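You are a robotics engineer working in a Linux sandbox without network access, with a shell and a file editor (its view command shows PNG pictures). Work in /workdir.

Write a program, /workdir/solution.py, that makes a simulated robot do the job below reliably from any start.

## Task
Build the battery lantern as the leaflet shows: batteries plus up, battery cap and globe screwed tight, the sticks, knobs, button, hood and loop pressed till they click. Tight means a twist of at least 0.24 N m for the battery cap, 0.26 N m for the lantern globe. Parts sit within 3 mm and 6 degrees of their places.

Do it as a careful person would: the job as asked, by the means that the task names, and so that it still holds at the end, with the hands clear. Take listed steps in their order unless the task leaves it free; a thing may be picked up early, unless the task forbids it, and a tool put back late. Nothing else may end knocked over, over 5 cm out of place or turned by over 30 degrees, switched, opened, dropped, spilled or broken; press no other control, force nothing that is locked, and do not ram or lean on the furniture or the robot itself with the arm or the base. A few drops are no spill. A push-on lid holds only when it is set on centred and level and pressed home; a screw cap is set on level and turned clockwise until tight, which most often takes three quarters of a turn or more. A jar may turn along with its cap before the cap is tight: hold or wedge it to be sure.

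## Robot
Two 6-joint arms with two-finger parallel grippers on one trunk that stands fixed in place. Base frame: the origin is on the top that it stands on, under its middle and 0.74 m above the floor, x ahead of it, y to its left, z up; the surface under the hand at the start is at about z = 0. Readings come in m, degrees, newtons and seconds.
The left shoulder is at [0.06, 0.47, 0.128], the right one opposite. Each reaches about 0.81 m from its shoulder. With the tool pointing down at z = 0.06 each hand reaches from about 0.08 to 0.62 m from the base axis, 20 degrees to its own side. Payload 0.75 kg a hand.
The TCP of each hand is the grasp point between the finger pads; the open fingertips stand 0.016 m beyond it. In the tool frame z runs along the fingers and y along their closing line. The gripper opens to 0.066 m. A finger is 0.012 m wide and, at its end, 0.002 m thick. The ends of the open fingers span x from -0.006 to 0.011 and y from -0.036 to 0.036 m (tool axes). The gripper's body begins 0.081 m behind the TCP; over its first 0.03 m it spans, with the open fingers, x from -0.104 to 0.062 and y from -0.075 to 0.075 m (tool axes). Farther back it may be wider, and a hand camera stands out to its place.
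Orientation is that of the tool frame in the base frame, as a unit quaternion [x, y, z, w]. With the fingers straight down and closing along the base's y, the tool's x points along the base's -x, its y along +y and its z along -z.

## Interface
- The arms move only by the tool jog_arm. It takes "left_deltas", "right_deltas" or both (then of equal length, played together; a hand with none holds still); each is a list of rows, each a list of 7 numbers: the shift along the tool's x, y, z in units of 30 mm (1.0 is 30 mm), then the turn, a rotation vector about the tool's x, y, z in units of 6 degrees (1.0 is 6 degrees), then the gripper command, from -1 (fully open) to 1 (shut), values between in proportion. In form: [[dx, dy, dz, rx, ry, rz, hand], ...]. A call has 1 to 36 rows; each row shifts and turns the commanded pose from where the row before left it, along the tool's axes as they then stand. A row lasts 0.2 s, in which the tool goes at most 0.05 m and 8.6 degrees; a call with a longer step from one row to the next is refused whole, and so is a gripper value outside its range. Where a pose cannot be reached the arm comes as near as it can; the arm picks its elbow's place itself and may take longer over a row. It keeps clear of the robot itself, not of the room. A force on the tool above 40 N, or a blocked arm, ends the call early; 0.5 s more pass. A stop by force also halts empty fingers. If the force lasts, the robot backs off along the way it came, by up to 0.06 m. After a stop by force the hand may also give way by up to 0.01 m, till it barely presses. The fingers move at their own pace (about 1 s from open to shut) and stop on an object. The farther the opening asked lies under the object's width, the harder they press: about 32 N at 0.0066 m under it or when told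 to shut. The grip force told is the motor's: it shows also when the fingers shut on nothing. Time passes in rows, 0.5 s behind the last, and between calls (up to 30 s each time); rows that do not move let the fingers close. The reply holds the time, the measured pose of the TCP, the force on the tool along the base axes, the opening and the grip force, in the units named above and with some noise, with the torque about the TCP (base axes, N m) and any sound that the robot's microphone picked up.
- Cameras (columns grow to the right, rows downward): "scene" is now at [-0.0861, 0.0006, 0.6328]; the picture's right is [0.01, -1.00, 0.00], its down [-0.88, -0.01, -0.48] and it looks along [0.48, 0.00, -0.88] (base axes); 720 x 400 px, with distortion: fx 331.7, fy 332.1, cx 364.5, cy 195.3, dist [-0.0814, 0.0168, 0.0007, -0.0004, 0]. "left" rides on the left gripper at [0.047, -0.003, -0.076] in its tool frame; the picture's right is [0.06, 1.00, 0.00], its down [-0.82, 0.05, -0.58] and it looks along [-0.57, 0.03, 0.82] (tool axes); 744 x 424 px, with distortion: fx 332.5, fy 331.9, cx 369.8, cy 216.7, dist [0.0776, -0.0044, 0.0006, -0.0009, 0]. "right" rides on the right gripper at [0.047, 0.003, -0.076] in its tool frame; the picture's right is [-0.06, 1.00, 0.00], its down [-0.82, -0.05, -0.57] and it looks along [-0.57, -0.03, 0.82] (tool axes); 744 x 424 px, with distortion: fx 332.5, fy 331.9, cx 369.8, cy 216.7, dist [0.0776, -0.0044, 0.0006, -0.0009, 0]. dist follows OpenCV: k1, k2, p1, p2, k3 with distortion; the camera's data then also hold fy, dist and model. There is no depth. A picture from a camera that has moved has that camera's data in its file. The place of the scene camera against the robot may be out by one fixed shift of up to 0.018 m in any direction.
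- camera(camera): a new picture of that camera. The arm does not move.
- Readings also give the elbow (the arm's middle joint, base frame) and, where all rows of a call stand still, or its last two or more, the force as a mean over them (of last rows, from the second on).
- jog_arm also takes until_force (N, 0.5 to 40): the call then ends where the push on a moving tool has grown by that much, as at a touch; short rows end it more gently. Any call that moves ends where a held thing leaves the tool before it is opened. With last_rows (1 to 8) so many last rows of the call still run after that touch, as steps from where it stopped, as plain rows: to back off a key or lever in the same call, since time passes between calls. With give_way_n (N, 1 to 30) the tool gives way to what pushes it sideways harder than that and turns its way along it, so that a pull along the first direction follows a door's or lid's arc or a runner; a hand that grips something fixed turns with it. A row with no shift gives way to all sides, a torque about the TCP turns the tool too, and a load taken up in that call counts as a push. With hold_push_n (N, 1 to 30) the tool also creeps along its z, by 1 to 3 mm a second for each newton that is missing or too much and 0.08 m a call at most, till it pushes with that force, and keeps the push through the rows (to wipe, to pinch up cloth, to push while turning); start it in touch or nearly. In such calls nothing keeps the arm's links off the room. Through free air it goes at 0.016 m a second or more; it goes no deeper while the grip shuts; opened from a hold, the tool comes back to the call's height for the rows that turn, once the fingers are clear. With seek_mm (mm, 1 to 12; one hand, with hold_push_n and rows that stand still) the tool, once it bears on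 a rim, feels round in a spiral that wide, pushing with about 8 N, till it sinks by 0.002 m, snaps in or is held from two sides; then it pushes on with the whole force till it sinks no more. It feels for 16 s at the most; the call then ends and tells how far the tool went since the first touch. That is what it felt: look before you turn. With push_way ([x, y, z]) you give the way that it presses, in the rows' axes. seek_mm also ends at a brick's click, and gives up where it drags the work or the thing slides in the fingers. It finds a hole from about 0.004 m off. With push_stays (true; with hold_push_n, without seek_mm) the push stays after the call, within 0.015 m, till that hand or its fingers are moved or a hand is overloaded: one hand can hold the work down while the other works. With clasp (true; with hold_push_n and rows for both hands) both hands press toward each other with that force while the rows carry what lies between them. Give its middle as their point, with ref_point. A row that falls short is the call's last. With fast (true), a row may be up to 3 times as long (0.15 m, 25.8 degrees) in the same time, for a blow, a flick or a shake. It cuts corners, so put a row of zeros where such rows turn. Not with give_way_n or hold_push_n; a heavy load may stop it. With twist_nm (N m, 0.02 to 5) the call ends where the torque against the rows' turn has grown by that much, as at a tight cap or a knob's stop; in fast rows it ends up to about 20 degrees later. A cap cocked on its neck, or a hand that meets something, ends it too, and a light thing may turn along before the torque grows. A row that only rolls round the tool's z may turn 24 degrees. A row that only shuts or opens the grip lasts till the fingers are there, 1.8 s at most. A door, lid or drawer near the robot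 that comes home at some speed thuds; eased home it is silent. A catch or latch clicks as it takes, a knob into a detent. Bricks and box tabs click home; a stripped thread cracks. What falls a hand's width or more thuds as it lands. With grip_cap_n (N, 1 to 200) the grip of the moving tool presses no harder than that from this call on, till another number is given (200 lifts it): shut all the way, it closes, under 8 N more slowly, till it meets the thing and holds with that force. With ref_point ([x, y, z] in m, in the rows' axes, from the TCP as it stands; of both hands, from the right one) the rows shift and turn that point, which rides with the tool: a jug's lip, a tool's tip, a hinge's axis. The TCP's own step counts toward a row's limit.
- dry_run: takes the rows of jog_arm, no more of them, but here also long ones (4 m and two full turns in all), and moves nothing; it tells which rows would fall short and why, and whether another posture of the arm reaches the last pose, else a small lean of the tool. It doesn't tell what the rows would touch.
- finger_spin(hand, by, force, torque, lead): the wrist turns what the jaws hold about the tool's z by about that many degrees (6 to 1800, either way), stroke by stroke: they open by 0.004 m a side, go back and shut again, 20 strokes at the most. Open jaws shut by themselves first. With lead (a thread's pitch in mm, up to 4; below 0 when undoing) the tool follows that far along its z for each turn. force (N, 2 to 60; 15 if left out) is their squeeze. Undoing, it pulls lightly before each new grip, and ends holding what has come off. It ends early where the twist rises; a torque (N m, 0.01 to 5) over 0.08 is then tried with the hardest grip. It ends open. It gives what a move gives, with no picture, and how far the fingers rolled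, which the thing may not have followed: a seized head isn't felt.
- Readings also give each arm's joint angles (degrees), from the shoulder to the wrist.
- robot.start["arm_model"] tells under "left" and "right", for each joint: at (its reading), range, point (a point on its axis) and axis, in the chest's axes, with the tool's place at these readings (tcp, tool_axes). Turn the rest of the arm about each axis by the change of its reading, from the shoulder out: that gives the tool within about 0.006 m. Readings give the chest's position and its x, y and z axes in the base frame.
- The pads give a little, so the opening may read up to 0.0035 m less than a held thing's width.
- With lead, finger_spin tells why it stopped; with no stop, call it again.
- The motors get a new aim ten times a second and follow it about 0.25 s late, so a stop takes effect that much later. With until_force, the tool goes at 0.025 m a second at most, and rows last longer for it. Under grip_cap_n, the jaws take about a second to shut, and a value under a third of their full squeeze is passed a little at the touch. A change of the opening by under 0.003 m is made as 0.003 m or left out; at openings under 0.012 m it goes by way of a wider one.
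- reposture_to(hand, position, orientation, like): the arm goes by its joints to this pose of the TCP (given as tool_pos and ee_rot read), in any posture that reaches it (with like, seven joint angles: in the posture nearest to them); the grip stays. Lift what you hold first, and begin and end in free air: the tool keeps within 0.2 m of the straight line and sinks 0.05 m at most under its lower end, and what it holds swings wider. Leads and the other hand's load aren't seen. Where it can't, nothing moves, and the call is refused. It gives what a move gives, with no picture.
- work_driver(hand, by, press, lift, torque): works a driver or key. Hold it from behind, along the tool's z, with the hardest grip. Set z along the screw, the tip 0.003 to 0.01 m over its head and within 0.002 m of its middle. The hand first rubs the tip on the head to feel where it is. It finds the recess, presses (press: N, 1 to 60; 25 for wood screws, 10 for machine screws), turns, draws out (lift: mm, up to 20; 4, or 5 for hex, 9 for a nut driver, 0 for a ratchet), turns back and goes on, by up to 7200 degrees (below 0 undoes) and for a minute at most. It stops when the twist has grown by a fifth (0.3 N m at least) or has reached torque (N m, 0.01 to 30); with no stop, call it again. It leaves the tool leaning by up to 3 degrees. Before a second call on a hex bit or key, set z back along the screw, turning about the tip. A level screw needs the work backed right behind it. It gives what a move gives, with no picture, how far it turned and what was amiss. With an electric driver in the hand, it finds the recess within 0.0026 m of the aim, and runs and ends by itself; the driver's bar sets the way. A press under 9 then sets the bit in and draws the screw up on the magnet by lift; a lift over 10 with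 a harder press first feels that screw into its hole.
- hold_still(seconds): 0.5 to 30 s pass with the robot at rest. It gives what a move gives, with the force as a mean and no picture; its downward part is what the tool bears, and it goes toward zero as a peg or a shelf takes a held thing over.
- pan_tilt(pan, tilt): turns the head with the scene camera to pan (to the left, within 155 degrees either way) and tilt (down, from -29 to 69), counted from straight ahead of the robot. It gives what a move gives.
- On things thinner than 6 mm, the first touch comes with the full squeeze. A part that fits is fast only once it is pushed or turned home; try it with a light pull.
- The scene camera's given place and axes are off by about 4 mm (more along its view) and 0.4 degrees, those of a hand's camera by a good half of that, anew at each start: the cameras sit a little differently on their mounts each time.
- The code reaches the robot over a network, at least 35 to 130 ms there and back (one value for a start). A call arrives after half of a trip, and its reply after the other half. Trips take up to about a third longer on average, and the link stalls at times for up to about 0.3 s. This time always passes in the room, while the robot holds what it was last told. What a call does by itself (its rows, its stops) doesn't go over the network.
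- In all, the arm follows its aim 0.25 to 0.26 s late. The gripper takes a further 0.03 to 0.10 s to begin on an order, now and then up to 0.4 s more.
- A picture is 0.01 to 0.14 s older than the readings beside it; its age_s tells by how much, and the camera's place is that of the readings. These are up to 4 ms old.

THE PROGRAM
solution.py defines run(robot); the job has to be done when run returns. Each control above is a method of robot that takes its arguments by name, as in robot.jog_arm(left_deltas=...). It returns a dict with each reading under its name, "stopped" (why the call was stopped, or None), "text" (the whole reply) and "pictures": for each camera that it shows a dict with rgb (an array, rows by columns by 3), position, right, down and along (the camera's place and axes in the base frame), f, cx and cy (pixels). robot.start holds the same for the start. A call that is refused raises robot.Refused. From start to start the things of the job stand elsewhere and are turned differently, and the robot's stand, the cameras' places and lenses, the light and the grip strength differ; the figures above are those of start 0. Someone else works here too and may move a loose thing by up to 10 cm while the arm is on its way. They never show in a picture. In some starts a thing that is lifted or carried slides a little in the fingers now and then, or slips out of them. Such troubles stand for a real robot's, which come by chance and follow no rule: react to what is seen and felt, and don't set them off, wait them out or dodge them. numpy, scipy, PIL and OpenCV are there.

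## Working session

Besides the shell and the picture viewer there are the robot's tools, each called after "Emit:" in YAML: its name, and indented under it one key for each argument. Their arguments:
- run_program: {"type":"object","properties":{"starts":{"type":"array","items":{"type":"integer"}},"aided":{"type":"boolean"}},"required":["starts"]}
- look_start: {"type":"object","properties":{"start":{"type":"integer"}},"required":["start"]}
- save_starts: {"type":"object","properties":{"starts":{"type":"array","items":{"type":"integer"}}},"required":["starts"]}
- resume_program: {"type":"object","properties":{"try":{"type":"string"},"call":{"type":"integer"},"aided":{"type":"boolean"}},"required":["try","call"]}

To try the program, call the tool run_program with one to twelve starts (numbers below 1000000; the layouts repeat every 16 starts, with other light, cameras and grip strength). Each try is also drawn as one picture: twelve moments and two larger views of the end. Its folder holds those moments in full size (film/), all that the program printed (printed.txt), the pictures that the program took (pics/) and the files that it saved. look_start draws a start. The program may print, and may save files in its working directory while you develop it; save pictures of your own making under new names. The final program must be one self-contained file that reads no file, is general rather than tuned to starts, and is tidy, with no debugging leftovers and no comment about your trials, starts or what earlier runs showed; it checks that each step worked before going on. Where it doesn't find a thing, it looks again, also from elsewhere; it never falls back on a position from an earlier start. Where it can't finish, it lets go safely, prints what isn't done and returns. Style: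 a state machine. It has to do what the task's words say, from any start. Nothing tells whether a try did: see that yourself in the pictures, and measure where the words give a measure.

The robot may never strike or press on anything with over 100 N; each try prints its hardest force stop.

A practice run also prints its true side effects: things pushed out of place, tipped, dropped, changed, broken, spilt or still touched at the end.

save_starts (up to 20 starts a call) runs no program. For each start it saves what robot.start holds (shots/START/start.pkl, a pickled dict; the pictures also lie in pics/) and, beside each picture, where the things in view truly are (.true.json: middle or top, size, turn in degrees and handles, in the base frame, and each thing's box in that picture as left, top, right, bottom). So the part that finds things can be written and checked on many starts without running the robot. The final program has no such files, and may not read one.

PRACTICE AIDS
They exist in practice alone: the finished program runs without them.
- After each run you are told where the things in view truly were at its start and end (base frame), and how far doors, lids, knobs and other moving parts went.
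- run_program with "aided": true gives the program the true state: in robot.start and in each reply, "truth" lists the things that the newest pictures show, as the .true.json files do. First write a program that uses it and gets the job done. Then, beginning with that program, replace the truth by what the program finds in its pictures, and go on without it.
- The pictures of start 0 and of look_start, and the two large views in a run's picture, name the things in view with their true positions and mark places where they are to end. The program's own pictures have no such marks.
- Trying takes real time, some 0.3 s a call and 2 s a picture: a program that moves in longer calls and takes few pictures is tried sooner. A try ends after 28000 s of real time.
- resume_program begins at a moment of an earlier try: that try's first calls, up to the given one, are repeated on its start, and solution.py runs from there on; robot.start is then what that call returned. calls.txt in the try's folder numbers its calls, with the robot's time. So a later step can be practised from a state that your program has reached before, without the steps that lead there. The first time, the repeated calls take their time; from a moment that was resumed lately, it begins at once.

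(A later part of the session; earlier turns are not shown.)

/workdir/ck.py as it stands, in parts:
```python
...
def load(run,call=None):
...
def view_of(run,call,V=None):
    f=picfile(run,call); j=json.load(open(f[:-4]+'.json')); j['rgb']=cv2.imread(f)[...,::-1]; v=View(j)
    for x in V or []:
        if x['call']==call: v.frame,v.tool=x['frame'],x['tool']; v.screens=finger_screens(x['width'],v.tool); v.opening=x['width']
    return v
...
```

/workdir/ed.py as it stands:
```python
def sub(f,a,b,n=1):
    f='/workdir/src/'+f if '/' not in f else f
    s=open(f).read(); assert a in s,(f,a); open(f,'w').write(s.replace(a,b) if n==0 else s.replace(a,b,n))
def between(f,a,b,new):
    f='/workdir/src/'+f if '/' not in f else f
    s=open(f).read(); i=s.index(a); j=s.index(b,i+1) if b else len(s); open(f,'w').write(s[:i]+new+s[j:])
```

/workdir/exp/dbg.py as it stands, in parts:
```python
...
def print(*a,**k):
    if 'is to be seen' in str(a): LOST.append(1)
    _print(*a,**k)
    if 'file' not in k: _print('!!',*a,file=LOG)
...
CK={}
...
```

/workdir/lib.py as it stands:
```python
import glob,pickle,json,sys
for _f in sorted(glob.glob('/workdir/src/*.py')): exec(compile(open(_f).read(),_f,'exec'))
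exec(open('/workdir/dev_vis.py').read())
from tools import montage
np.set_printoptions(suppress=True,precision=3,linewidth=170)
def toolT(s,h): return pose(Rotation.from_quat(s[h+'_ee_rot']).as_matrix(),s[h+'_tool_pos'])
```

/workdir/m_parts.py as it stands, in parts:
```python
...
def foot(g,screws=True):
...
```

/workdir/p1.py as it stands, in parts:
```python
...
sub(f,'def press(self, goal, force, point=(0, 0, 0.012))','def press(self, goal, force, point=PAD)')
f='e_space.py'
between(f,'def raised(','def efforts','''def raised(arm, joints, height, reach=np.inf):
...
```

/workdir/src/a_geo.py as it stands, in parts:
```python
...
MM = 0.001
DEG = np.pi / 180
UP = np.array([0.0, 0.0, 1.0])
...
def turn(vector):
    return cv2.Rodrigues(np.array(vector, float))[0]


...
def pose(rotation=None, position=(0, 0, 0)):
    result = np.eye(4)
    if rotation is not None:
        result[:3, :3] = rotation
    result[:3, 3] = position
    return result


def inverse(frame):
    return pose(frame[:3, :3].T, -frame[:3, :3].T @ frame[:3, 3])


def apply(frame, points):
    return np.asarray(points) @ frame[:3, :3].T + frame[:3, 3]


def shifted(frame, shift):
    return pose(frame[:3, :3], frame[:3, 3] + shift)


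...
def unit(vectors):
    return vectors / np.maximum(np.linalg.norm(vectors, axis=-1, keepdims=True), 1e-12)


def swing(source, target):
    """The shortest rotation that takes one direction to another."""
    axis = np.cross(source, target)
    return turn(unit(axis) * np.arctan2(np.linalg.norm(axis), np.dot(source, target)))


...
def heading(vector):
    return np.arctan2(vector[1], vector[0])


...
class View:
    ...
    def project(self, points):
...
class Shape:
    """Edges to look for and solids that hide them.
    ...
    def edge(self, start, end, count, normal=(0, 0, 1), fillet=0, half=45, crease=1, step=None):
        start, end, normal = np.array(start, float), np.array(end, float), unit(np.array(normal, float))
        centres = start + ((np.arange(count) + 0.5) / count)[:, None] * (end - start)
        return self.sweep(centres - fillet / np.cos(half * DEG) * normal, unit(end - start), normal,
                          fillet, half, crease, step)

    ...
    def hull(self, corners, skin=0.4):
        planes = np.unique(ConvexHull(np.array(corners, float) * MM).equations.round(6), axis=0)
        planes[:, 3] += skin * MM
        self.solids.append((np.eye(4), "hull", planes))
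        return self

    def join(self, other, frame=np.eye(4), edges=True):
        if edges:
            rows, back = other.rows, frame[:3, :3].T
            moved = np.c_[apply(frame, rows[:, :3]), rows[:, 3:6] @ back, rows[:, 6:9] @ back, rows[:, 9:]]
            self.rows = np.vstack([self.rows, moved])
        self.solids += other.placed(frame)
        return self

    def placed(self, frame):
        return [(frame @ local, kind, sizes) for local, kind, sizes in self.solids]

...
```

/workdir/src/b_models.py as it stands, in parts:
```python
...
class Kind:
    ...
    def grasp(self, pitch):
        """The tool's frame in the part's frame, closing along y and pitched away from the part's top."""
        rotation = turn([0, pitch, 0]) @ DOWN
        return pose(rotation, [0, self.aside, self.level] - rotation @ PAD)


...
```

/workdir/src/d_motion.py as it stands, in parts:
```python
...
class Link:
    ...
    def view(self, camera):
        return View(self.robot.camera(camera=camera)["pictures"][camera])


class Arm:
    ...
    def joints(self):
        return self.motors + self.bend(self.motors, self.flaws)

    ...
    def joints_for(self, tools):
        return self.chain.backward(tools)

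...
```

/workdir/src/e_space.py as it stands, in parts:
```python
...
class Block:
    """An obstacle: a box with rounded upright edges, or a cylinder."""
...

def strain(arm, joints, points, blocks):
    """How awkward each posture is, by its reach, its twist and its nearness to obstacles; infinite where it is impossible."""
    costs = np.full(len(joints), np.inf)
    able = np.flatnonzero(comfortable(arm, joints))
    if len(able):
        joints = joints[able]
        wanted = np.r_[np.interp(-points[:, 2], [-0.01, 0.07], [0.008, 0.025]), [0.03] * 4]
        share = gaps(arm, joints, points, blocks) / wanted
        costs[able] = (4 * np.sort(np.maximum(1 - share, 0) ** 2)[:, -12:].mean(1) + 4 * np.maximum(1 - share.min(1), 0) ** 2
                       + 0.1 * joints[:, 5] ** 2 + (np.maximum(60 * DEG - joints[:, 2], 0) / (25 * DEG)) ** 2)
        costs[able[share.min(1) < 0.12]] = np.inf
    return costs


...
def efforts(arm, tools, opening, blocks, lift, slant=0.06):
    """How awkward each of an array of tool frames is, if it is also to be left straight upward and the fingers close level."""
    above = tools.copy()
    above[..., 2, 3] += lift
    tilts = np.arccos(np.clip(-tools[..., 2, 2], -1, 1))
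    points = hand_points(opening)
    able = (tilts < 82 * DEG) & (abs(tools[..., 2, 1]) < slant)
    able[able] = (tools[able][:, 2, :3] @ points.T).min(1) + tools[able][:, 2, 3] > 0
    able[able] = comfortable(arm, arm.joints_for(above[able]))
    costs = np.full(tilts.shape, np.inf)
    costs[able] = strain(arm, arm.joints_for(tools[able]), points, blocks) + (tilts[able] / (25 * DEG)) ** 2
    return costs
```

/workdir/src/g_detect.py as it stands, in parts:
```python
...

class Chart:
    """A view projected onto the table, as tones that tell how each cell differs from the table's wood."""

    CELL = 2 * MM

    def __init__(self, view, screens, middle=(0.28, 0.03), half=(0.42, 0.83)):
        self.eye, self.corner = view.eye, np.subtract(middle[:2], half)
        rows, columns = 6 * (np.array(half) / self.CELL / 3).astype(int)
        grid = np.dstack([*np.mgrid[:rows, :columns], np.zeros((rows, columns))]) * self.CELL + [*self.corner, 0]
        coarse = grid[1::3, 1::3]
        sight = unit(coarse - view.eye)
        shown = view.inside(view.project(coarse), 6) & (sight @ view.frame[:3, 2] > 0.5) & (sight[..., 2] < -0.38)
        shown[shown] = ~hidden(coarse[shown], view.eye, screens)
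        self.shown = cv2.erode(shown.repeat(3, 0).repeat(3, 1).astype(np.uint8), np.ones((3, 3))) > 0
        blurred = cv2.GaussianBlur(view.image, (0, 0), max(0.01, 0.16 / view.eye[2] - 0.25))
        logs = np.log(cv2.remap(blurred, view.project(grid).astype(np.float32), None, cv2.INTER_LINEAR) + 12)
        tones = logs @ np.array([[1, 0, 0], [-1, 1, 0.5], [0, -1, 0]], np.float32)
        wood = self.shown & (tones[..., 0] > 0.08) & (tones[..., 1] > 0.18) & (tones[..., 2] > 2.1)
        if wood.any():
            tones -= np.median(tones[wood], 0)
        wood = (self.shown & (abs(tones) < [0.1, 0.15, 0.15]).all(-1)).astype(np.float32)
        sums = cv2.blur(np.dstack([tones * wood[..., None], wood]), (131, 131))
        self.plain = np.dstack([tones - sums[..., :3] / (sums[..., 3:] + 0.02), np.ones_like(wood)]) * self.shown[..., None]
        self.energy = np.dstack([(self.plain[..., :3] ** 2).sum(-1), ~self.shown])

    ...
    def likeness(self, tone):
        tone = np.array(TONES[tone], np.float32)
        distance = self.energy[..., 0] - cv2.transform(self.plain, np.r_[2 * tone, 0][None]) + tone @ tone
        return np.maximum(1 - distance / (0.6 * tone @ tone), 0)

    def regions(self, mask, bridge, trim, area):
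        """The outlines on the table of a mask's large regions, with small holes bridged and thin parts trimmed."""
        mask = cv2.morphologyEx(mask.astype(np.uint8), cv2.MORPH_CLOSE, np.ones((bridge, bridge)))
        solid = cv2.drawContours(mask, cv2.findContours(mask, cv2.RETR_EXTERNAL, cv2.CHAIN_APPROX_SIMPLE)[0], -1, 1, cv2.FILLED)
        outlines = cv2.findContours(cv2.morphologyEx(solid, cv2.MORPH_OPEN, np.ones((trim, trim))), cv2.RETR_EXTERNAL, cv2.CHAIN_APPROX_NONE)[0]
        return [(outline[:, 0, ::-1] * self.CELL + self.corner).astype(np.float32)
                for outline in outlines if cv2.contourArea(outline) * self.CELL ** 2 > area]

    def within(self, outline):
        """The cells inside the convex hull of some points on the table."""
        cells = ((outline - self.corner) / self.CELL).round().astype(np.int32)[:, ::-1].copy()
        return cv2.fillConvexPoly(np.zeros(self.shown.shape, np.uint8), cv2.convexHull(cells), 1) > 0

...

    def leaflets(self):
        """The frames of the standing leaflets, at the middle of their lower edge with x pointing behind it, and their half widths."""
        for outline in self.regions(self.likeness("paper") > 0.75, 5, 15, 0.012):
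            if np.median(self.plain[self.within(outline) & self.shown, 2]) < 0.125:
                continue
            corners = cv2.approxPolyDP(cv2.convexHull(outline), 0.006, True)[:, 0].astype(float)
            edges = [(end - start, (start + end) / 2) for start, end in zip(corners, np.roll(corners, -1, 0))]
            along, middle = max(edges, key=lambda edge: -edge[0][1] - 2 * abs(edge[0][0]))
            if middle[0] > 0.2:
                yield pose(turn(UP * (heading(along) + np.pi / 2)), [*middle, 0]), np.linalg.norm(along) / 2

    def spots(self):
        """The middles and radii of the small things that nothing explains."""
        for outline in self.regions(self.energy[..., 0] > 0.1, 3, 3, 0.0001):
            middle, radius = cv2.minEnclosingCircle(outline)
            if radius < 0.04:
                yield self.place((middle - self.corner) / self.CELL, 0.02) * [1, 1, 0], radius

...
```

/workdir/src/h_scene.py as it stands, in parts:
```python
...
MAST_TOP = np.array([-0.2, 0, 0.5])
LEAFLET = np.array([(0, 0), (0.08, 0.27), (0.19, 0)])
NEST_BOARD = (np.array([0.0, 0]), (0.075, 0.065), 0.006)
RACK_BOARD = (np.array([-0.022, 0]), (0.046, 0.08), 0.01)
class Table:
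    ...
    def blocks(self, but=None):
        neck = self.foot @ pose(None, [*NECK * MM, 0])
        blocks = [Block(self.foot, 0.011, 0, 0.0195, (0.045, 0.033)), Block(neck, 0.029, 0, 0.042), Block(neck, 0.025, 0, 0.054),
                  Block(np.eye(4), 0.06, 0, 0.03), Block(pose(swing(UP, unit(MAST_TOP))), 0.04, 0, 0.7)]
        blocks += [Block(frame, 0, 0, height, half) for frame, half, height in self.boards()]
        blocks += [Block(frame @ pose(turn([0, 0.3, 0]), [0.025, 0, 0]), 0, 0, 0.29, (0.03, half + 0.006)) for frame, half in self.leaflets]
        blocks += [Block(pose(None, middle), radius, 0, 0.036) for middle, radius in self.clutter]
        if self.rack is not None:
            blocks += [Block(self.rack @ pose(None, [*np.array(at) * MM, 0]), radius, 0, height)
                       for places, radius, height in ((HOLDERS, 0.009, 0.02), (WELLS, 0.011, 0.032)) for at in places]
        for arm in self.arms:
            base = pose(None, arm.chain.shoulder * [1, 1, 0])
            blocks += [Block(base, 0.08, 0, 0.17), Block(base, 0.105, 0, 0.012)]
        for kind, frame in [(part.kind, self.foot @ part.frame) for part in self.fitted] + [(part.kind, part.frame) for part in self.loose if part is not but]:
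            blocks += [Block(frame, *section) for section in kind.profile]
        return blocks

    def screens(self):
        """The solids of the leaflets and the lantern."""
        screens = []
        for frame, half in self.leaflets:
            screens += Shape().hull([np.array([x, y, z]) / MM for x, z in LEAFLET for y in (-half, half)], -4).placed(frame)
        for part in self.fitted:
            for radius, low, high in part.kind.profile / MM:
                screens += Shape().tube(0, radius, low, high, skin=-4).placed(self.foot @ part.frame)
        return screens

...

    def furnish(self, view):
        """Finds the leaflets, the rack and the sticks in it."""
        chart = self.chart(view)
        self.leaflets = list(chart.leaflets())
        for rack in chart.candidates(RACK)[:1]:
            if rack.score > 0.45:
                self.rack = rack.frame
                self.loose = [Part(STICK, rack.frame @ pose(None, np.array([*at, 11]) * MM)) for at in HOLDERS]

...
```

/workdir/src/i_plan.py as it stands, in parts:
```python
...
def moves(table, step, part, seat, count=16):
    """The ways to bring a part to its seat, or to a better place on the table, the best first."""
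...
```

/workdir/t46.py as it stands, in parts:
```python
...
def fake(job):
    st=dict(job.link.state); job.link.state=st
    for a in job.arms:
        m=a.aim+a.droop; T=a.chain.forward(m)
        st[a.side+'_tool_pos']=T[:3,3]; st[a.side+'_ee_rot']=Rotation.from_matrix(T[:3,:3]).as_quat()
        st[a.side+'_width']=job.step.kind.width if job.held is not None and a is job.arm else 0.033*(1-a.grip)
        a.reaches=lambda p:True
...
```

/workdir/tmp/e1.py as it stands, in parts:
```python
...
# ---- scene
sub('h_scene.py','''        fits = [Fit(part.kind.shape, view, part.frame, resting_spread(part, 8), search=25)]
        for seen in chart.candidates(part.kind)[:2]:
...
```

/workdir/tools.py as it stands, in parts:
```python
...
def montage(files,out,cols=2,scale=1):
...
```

View /workdir/tmp/m.png

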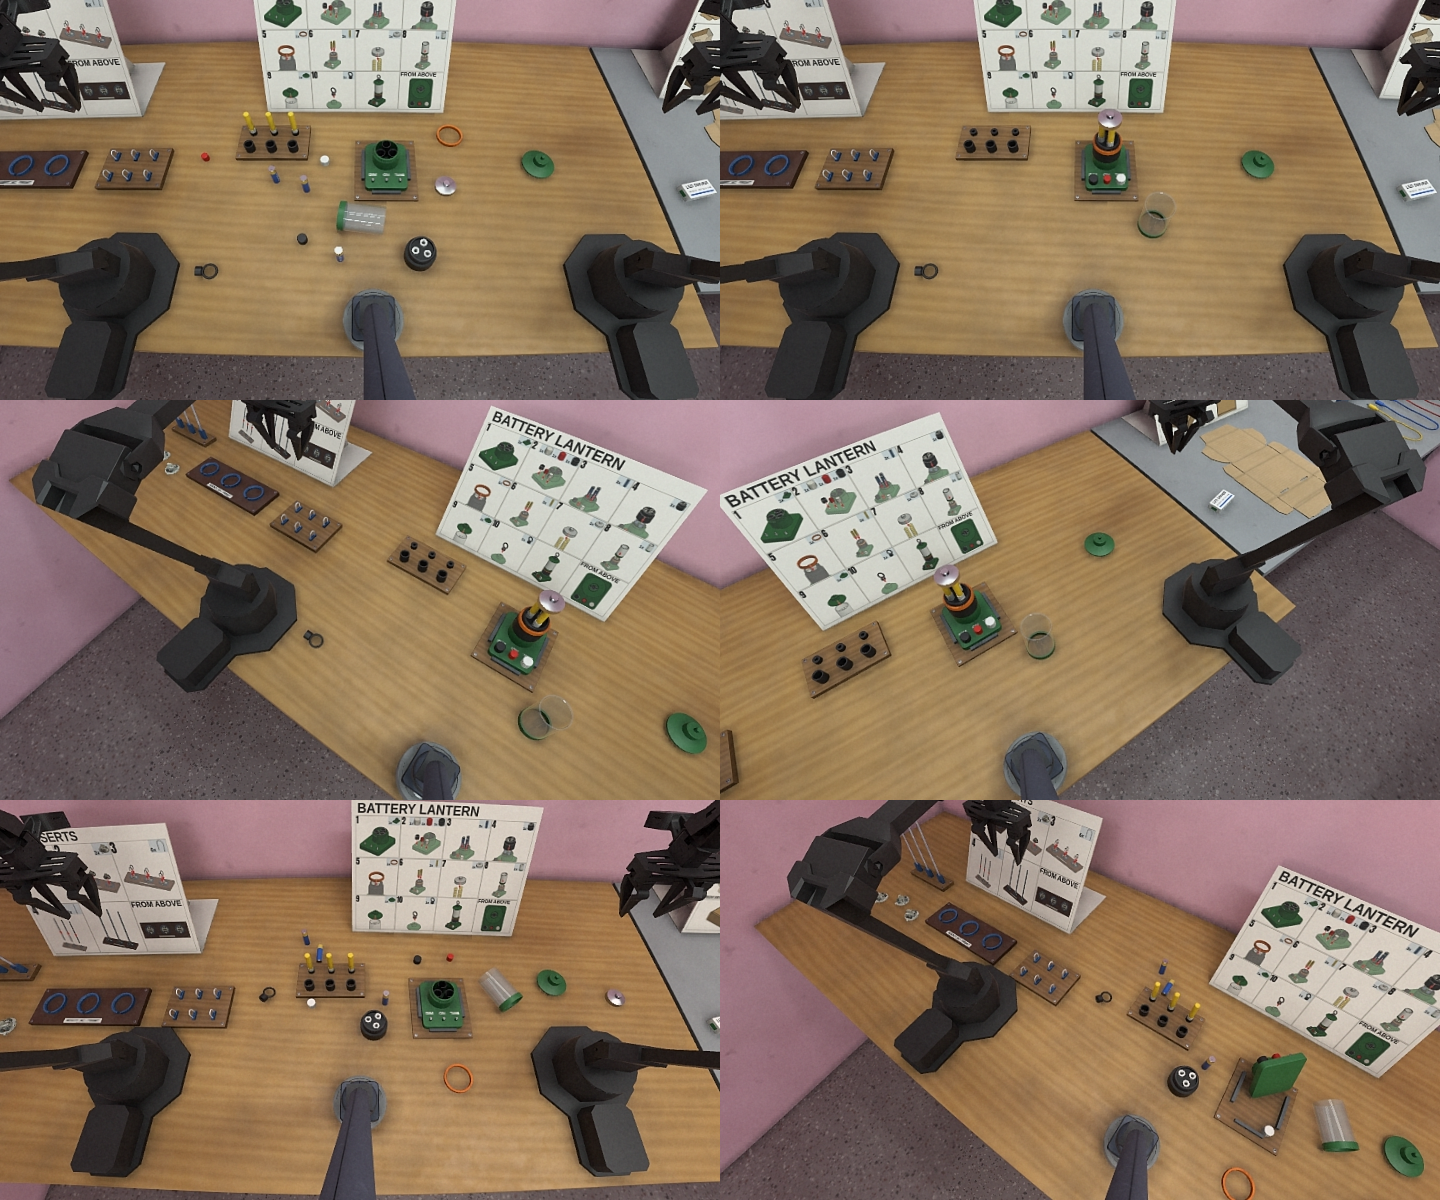

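```bash
cd /workdir && cat > t49.py <<'EOF'
import lib,t46
from t46 import *
runs=sorted(glob.glob('runs/031_*'))+sorted(glob.glob('runs/030_*'))[:0]
ims=[]
for r in runs:
    r=r[5:]; job,V=load(r,5); fake(job)
    v=view_of(r,4); v.frame=shifted(v.frame,job.head_shift)
    L=job.table.find_leaflets(v) if hasattr(job.table,'find_leaflets') else None
    im=np.ascontiguousarray(v.image[...,::-1].astype(np.uint8))
    for f,h in job.table.leaflets:
        p=v.project(apply(f,[(0,-h,0),(0,h,0),(0.08,h,0.27),(0.08,-h,0.27)])); cv2.polylines(im,[p.round().astype(np.int32)],True,(0,0,255),1)
    print(r,job.table.foot[:2,3],[(f[:2,3].round(3),round(heading(f[:3,0])/DEG),round(float(h),3)) for f,h in job.table.leaflets])
    ims.append(im[:220])
montage(ims,'tmp/m.png',2,1.0)
EOF
python - <<'EOF'
from ed import *
between('g_detect.py','    def leaflets(self):','    def spots(self):','''    def leaflets(self):
        """The frames of the standing leaflets, at the middle of their lower edge with x pointing behind it, and their half widths."""
        for outline in self.regions(self.likeness("paper") > 0.7, 5, 15, 0.006):
            if np.median(self.plain[self.within(outline) & self.shown, 2]) < 0.125:
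                continue
            corners = cv2.approxPolyDP(cv2.convexHull(outline), 0.006, True)[:, 0].astype(float)
            edges = [(end - start, start) for start, end in zip(corners, np.roll(corners, -1, 0))]
            along, start = max(edges, key=lambda edge: -edge[0][1] - 2 * abs(edge[0][0]))
            frame = pose(turn(UP * (heading(along) + np.pi / 2)), [*start, 0])
            behind, aside = ((outline - start) @ frame[:2, :2]).T
            ends = aside[behind < 0.02]
            if start[0] > 0.25:
                yield frame @ pose(None, [0, (ends.min() + ends.max()) / 2, 0]), np.ptp(ends) / 2

''')
between('h_scene.py','    def furnish(self, view):','        for rack in chart','''    def find_leaflets(self, view):
        """Finds the leaflets; one that stands to a side is taken to go on where it is out of view."""
        self.leaflets = []
        for frame, half in Chart(view, [], half=(0.5, 1.2), steepness=0.3).leaflets():
            more = np.sign(frame[1, 3]) * (abs(frame[1, 3]) > 0.4) * 0.2
            self.leaflets.append((frame @ pose(None, [0, more, 0]), half + abs(more)))

    def furnish(self, view):
        """Finds the leaflets, the rack and the sticks in it."""
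        self.find_leaflets(view)
        chart = self.chart(view)
''')
sub('g_detect.py','half=(0.42, 0.83)):','half=(0.42, 0.83), steepness=0.38):')
sub('g_detect.py','(sight[..., 2] < -0.38)','(sight[..., 2] < -steepness)')
EOF
python t49.py
```

```text
031_start48 [ 0.313 -0.044] [(array([0.482, 0.024]), -1, 0.216), (array([0.474, 0.842]), 0, 0.29)]
031_start49 [ 0.228 -0.019] [(array([0.676, 1.033]), 0, 0.239), (array([ 0.423, -0.057]), 3, 0.216), (array([0.395, 0.955]), -1, 0.365)]
031_start51 [ 0.316 -0.038] [(array([ 0.532, -0.037]), 2, 0.216), (array([0.482, 1.134]), -1, 0.274), (array([0.477, 0.853]), 1, 0.295)]
031_start52 [0.316 0.055] [(array([ 0.564, -0.947]), 1, 0.245), (array([0.515, 0.004]), 4, 0.216), (array([0.468, 0.94 ]), 0, 0.28), (array([0.466, 1.141]), 0, 0.249)]
031_start54 [ 0.306 -0.144] [(array([ 0.516, -0.095]), 3, 0.216), (array([0.453, 0.742]), 2, 0.294)]
031_start56 [0.274 0.011] [(array([0.481, 0.023]), 0, 0.217), (array([0.424, 1.027]), 1, 0.421)]
031_start57 [ 0.221 -0.17 ] [(array([ 0.464, -1.177]), 2, 0.241), (array([ 0.441, -0.181]), -2, 0.216), (array([0.374, 0.844]), 0, 0.42)]
031_start58 [ 0.326 -0.04 ] [(array([0.533, 0.045]), 6, 0.216), (array([0.484, 1.12 ]), 0, 0.27), (array([0.483, 0.843]), 1, 0.291)]
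031_start59 [ 0.275 -0.118] [(array([ 0.492, -0.077]), -3, 0.216), (array([0.432, 0.894]), 0, 0.414)]
031_start60 [ 0.221 -0.091] [(array([0.752, 0.98 ]), -18, 0.297), (array([ 0.423, -0.111]), 7, 0.217), (array([0.386, 0.876]), 0, 0.37)]
031_start61 [0.321 0.083] [(array([ 0.556, -0.915]), 0, 0.243), (array([0.502, 0.005]), 2, 0.216)]
031_start63 [ 0.325 -0.031] [(array([0.482, 1.111]), 0, 0.305), (array([0.48, 0.86]), 1, 0.294), (array([ 0.481, -0.013]), 3, 0.198)]
```

View /workdir/tmp/m.png

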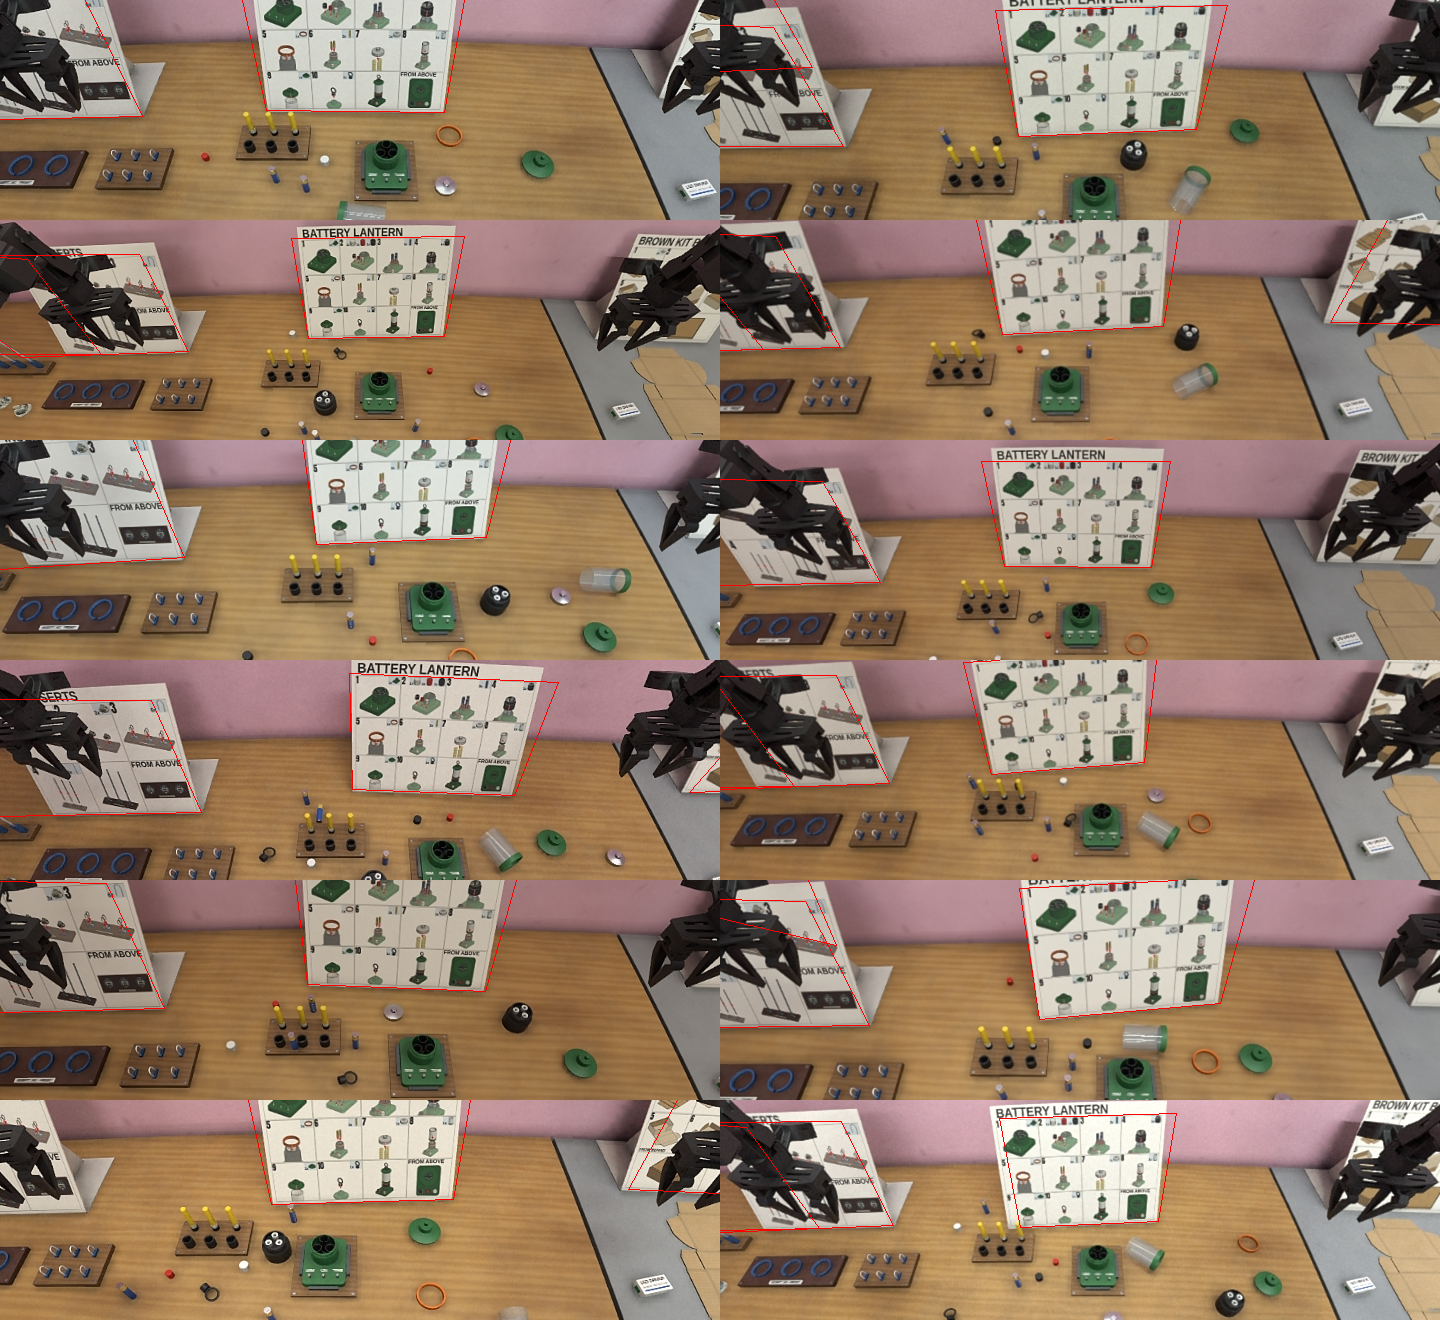

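```bash
cd /workdir && python - <<'EOF'
from ed import *
sub('g_detect.py','''            behind, aside = ((outline - start) @ frame[:2, :2]).T
            ends = aside[behind < 0.02]
''','''            eye, normal = apply(inverse(frame), self.eye), np.cross([0, 1, 0], LEAFLET_TOP)
            rays = apply(inverse(frame), np.c_[outline, 0 * outline[:, 0]]) - eye
            sheet = eye - rays * (eye @ normal / (rays @ normal))[:, None]
            ends = sheet[sheet[:, 2] < 0.06, 1]
''')
sub('g_detect.py','class Chart:','''LEAFLET_TOP = np.array([0.075, 0, 0.295])


class Chart:''')
sub('h_scene.py','LEAFLET = np.array([(0, 0), (0.08, 0.27), (0.19, 0)])\n','')
sub('h_scene.py','''            screens += Shape().hull([np.array([x, y, z]) / MM for x, z in LEAFLET for y in (-half, half)], -4).placed(frame)''',
'''            screens += Shape().hull([np.add(corner, [0, y, 0]) / MM for corner in (0, LEAFLET_TOP, [0.19, 0, 0]) for y in (-half, half)], -4).placed(frame)''')
sub('h_scene.py','''        blocks += [Block(frame @ pose(turn([0, 0.3, 0]), [0.025, 0, 0]), 0, 0, 0.29, (0.03, half + 0.006)) for frame, half in self.leaflets]
''','''        blocks += [Block(frame @ pose(swing(UP, unit(LEAFLET_TOP)), [0.025, 0, 0]), 0, 0, 0.315, (0.03, half + 0.004)) for frame, half in self.leaflets]
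        blocks += [Block(pose(None, [0.6, side, 0]), 0, 0, 0.3, (0.25, 0.27)) for side in (-1, 1)]
''')
EOF
sed -i 's/(0.08,h,0.27),(0.08,-h,0.27)/LEAFLET_TOP+[0,h,0],LEAFLET_TOP-[0,h,0]/' t49.py; python t49.py
```

```text
031_start48 [ 0.313 -0.044] [(array([0.482, 0.024]), -1, 0.212), (array([0.474, 0.816]), 0, 0.316)]
031_start49 [ 0.228 -0.019] [(array([0.676, 1.014]), 0, 0.253), (array([ 0.423, -0.055]), 3, 0.212), (array([0.394, 0.92 ]), -1, 0.394)]
031_start51 [ 0.316 -0.038] [(array([ 0.532, -0.035]), 2, 0.212), (array([0.482, 1.106]), -1, 0.279), (array([0.477, 0.826]), 1, 0.322)]
031_start52 [0.316 0.055] [(array([ 0.563, -0.928]), 1, 0.26), (array([0.515, 0.005]), 4, 0.212), (array([0.468, 0.904]), 0, 0.316), (array([0.466, 1.124]), 0, 0.266)]
031_start54 [ 0.306 -0.144] [(array([ 0.516, -0.093]), 3, 0.212), (array([0.453, 0.742]), 2, 0.336)]
031_start56 [0.274 0.011] [(array([0.481, 0.022]), 0, 0.212), (array([0.424, 0.987]), 1, 0.44)]
031_start57 [ 0.221 -0.17 ] [(array([ 0.464, -1.149]), 2, 0.263), (array([ 0.441, -0.178]), -2, 0.212), (array([0.374, 0.815]), 0, 0.431)]
031_start58 [ 0.326 -0.04 ] [(array([0.533, 0.045]), 6, 0.213), (array([0.484, 1.094]), 0, 0.275), (array([0.483, 0.816]), 1, 0.318)]
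031_start59 [ 0.275 -0.118] [(array([ 0.492, -0.076]), -3, 0.213), (array([0.432, 0.865]), 0, 0.432)]
031_start60 [ 0.221 -0.091] [(array([0.742, 0.949]), -18, 0.307), (array([ 0.422, -0.106]), 7, 0.212), (array([0.386, 0.853]), 0, 0.396)]
031_start61 [0.321 0.083] [(array([ 0.556, -0.897]), 0, 0.257), (array([0.502, 0.005]), 2, 0.212)]
031_start63 [ 0.325 -0.031] [(array([0.482, 1.084]), 0, 0.308), (array([0.48 , 0.833]), 1, 0.321), (array([0.48 , 0.006]), 3, 0.212)]
```

View /workdir/tmp/m.png

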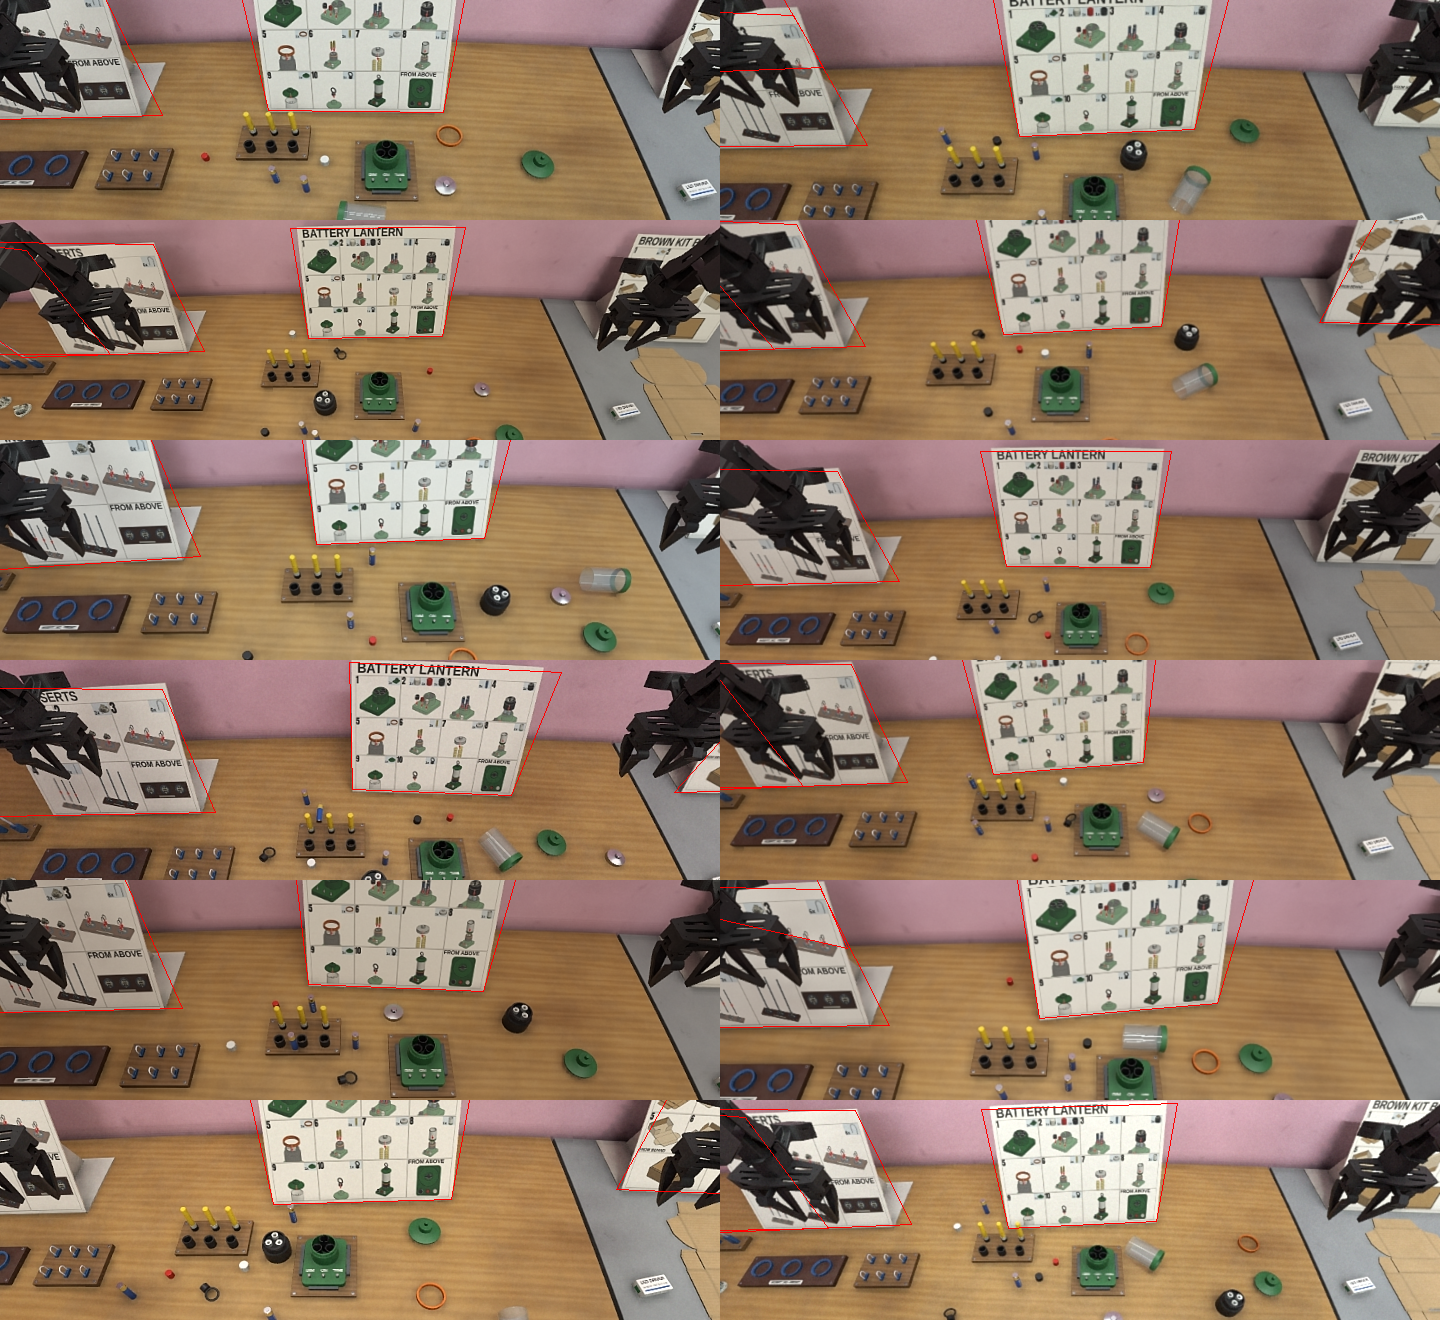

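```bash
cd /workdir && python - <<'EOF'
from ed import *
sub('g_detect.py','LEAFLET_TOP = np.array([0.075, 0, 0.295])','LEAFLET_TOP = np.array([0.095, 0, 0.285])')
sub('h_scene.py','''        blocks += [Block(frame @ pose(swing(UP, unit(LEAFLET_TOP)), [0.025, 0, 0]), 0, 0, 0.315, (0.03, half + 0.004)) for frame, half in self.leaflets]
''','''        blocks += [Block(frame @ pose(turn([0, lean, 0]), [behind, 0, 0]), 0, 0, 0.305, (0.03, half + 0.004))
                   for frame, half in self.leaflets for behind, lean in ((0.025, 0.3), (0.17, -0.3))]
''')
sub('e_space.py','''                       + 0.1 * joints[:, 5] ** 2 + (np.maximum(60 * DEG - joints[:, 2], 0) / (25 * DEG)) ** 2)
''','''                       + 0.1 * joints[:, 5] ** 2 + stretch(arm, joints))
''')
sub('e_space.py','def strain(','''def stretch(arm, joints):
    """The cost of postures that have little reach to spare."""
    return (np.maximum(np.cos((joints[:, 2] - arm.chain.crook) / 2) - 0.89, 0) / 0.05) ** 2


def strain(''')
sub('e_space.py','''    costs[able] = strain(arm, arm.joints_for(tools[able]), points, blocks) + (tilts[able] / (25 * DEG)) ** 2
''','''    costs[able] = (strain(arm, arm.joints_for(tools[able]), points, blocks) + stretch(arm, arm.joints_for(above[able]))
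                   + (tilts[able] / (25 * DEG)) ** 2)
''')
EOF
python t49.py >/dev/null; cat > t50.py <<'EOF'
import lib,t46
from t46 import *
lib.note=lambda *a:None
job,V=load('031_start48',60); a=job.arms[0]; print(a.chain.crook/DEG,a.chain.upper,a.chain.fore,a.chain.hand)
for r in sorted(glob.glob('runs/031_*')):
    r=r[5:]; CK,_=pickle.load(open(f'runs/{r}/ck.pkl','rb')); out=[]
    for c,b in CK.items():
        d=pickle.loads(b)
        if d['state']=='take':
            job,V=load(r,c); fake(job); old=job.move
            m=moves(job.table,job.step,job.part,job.seat,1)
            P=lambda m:'%s%+.0f%s'%(m.arm.side[0],np.arctan2(m.grasp[2,0],-m.grasp[2,2])/DEG,'' if m.stop is None else '*')
            out.append(job.step.kind.name.split()[-1][:4]+':'+(P(old)+'(%.1f)'%old.cost+('' if m and P(m[0])==P(old) else '->'+P(m[0]) if m else '->NONE')+('(%.1f)'%m[0].cost if m and abs(m[0].cost-old.cost)>1 else '')))
    print(r[-2:],' '.join(out))
EOF
time python t50.py
```

```text
11.233063192581232 0.30591546217868754 0.29997174866977055 0.19974255931072876
48 knob:l+0(1.0) butt:l+0(1.2)->l-10 knob:l+0(1.5)->l-10 batt:l-10(0.4)->l-20(2.2) batt:l+0(0.3)->l-10 batt:r+0(0.1)->r-10 batt:l-75*(18.6)->r+70(21.9) batt:r+0(0.1)->r-10 cap:r-0(0.0) ring:r+0(5.4) ring:r-0(5.4) stic:l-10(0.5)->l-20(2.0) stic:l+10(1.9)->l-20(3.0) stic:l-10(2.0)->l-20(3.8) cap:r+0(3.3)->r-10 glob:r+55(7.0)
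49 knob:l+0(1.7) butt:r-0(0.8) knob:l+0(1.1) batt:l+0(0.2)->l-10 batt:l+0(0.0) batt:r+0(0.3)->r-10 cap:r+0(0.0) ring:r+0(5.2) stic:l-10(0.3) stic:l-10(0.5)(2.0) stic:l-10(0.8) cap:r-0(2.3) glob:r+45(7.3) hood:r+0(0.0)->r-10 loop:r+80(13.7)
51 knob:l+0(1.0) butt:r-0(0.9) knob:l+10(2.6) batt:l-10(0.4)(2.1) batt:r-0(0.1) batt:l-10(1.2)->r-20(2.8) cap:l-10(0.3) ring:r-0(5.4) stic:l-10(1.0)->l-20(2.5) stic:l-10(1.0)->l-20(2.5) stic:l-10(1.0)->l-20(2.5) stic:l+60(12.0) stic:l+55(10.0) stic:l+60(13.2) cap:r-0(3.2)->r-10 glob:l+45(7.2) glob:l+45(7.4) hood:r+0(0.5)->r+10 loop:l+80(12.8)(15.0)
52 knob:l+0(1.0) butt:l-0(1.1) knob:l+0(1.0) batt:l-0(0.0) batt:l-10(0.7)->l-20(2.4) batt:l-0(0.1) cap:r-20(2.0)->r+20 ring:l-0(5.4) stic:l+0(0.0)->l-10 stic:l-0(0.0)->l-10 stic:l+0(0.0) stic:l+60(12.8) cap:l+0(3.3)->l-10 glob:l+38(7.2)->r+45 hood:r-0*(3.0) hood:l+0(0.0)->l-10 loop:l+60(11.3)
54 knob:l-10(2.5)->l+20(4.3) knob:l-10(2.5)->l+20(4.3) butt:r-0(1.0) knob:r-0(1.0) batt:r-20(2.2) batt:r-0(0.4)->r-10 batt:r-0(0.1) cap:r+0(0.0) ring:r-0(5.4) ring:r+0(5.5) stic:r+38(5.2) stic:r+38(5.6)->r+45(7.9) stic:r+55(10.6)(12.0) cap:r+0(2.9) glob:r+45(7.3) hood:r+0(0.0) hood:r+0(0.0) loop:l+60(12.6)->l+65
56 knob:l+0(1.0) butt:l-0(1.0) knob:l+10(1.9) knob:l+10(1.9) knob:l+10(1.9) knob:l+10(1.9) batt:l-0(0.0) batt:l+0(0.1) batt:l+0(0.1) cap:l-0(0.0) ring:r-0(5.6)(7.3) stic:l+0(0.0)->l-10 stic:l+0(0.1)->l-10 stic:l-10(0.7) cap:r+0(3.9)->r-10(4.9) glob:r+65(8.0) hood:r-10(0.5)->r+20(2.0) loop:l+80(13.1)
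57 knob:r-0(1.0) butt:r+0(0.9) knob:r+20(4.2)->l-0*(6.0)
58 knob:l-10(3.4) butt:l-0(1.0)->l-10 knob:l-0(2.0)->l-10 batt:l-10(0.4)(2.1) batt:l-0(0.3)->l-10 batt:l-0(0.2)->l-10 batt:l+65(13.9) cap:r+0(0.0) ring:r+0(5.4) stic:l-10(1.0)->l-20(2.5) stic:l-10(1.0)->l-20(2.5) stic:l-10(0.4)->l-20(2.0) stic:l+70(14.5) cap:r+0(3.3)->r-10 glob:r-100*(12.4) glob:l+55(7.1) hood:r-10(0.3)(1.4) loop:l+115*(22.9) loop:l+70(11.3)
59 knob:l-10(2.1)->l+20(4.0) butt:l+20(3.2)(4.5) knob:l-20(4.8)->l-0*(5.9) knob:l-20(4.9)->l+30(9.2) batt:l-20(2.5)->l+0* batt:r-0(0.1)->r-10 batt:l-0*(3.1) batt:r+0(0.1)->r-10 cap:r+0(0.0) ring:r+0(4.8) ring:r+0(4.8) ring:r+0(4.8) ring:r-0(4.5) stic:r-20(2.1)->r+38(5.1) stic:l+38(5.2) stic:l+38(5.2) stic:l+70(16.0) cap:r-0(3.1) glob:r+45(7.0) hood:r-0(0.0) loop:r+80(12.5)
60 knob:r-0(1.1)->l-0 butt:l-10(2.2)->l+20(4.8) butt:l+0(1.5)->l-10 knob:r+0(1.0) batt:l-10(0.4)->l-20(2.2) batt:r+0(0.2)->r-10 batt:r-0(0.1)->r-10 cap:r-0(0.0) ring:r-0(5.4) stic:l-10(0.7)->l-20(2.2) stic:l-10(0.7)->l-20(2.2) stic:l-10(2.1)->l-20(3.7) stic:l+80(14.7) stic:l-90*(23.0) stic:r+70(13.2) cap:r+10(4.1)->r-0 glob:l+38(9.7) glob:l+30(9.8)->l+38 hood:r+0(0.0) loop:l+80(13.3)
61 knob:l-0(1.0) butt:l+0(0.7) knob:l+0(0.5) batt:l-0(0.0) batt:l-0(0.5) batt:l+0(0.1) cap:l-0(0.0) ring:r-0*(11.8) ring:l-0(5.4) stic:l-0(0.0)->l-10 stic:l-0(0.2)->l-10 stic:l-10(0.6) cap:r+20(6.7)(10.2) glob:r+45(7.6) hood:r-0*(3.1) hood:l+0(0.1)->l-10 loop:l+60(11.6)
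63 knob:l+0(1.0) butt:l+0(1.3)->l-10 knob:l+0(1.5)->l-10 batt:l-10(0.4)->l-20(2.2) batt:l-0(0.3)->l-10 batt:l+10(1.5)->l+10*(3.4) batt:l+60(13.4) cap:r-0(0.0) ring:r+0(5.4) stic:l-10(0.8)->l-20(2.3) stic:l-10(0.5)->l-20(2.1) stic:l-20(4.3) cap:r-0(3.3)->r-10 glob:r-100*(12.4) glob:l+55(7.0) hood:r-10(0.3) loop:l+60(12.3)
real	2m20.870s
user	2m29.554s
sys	0m4.249s
```

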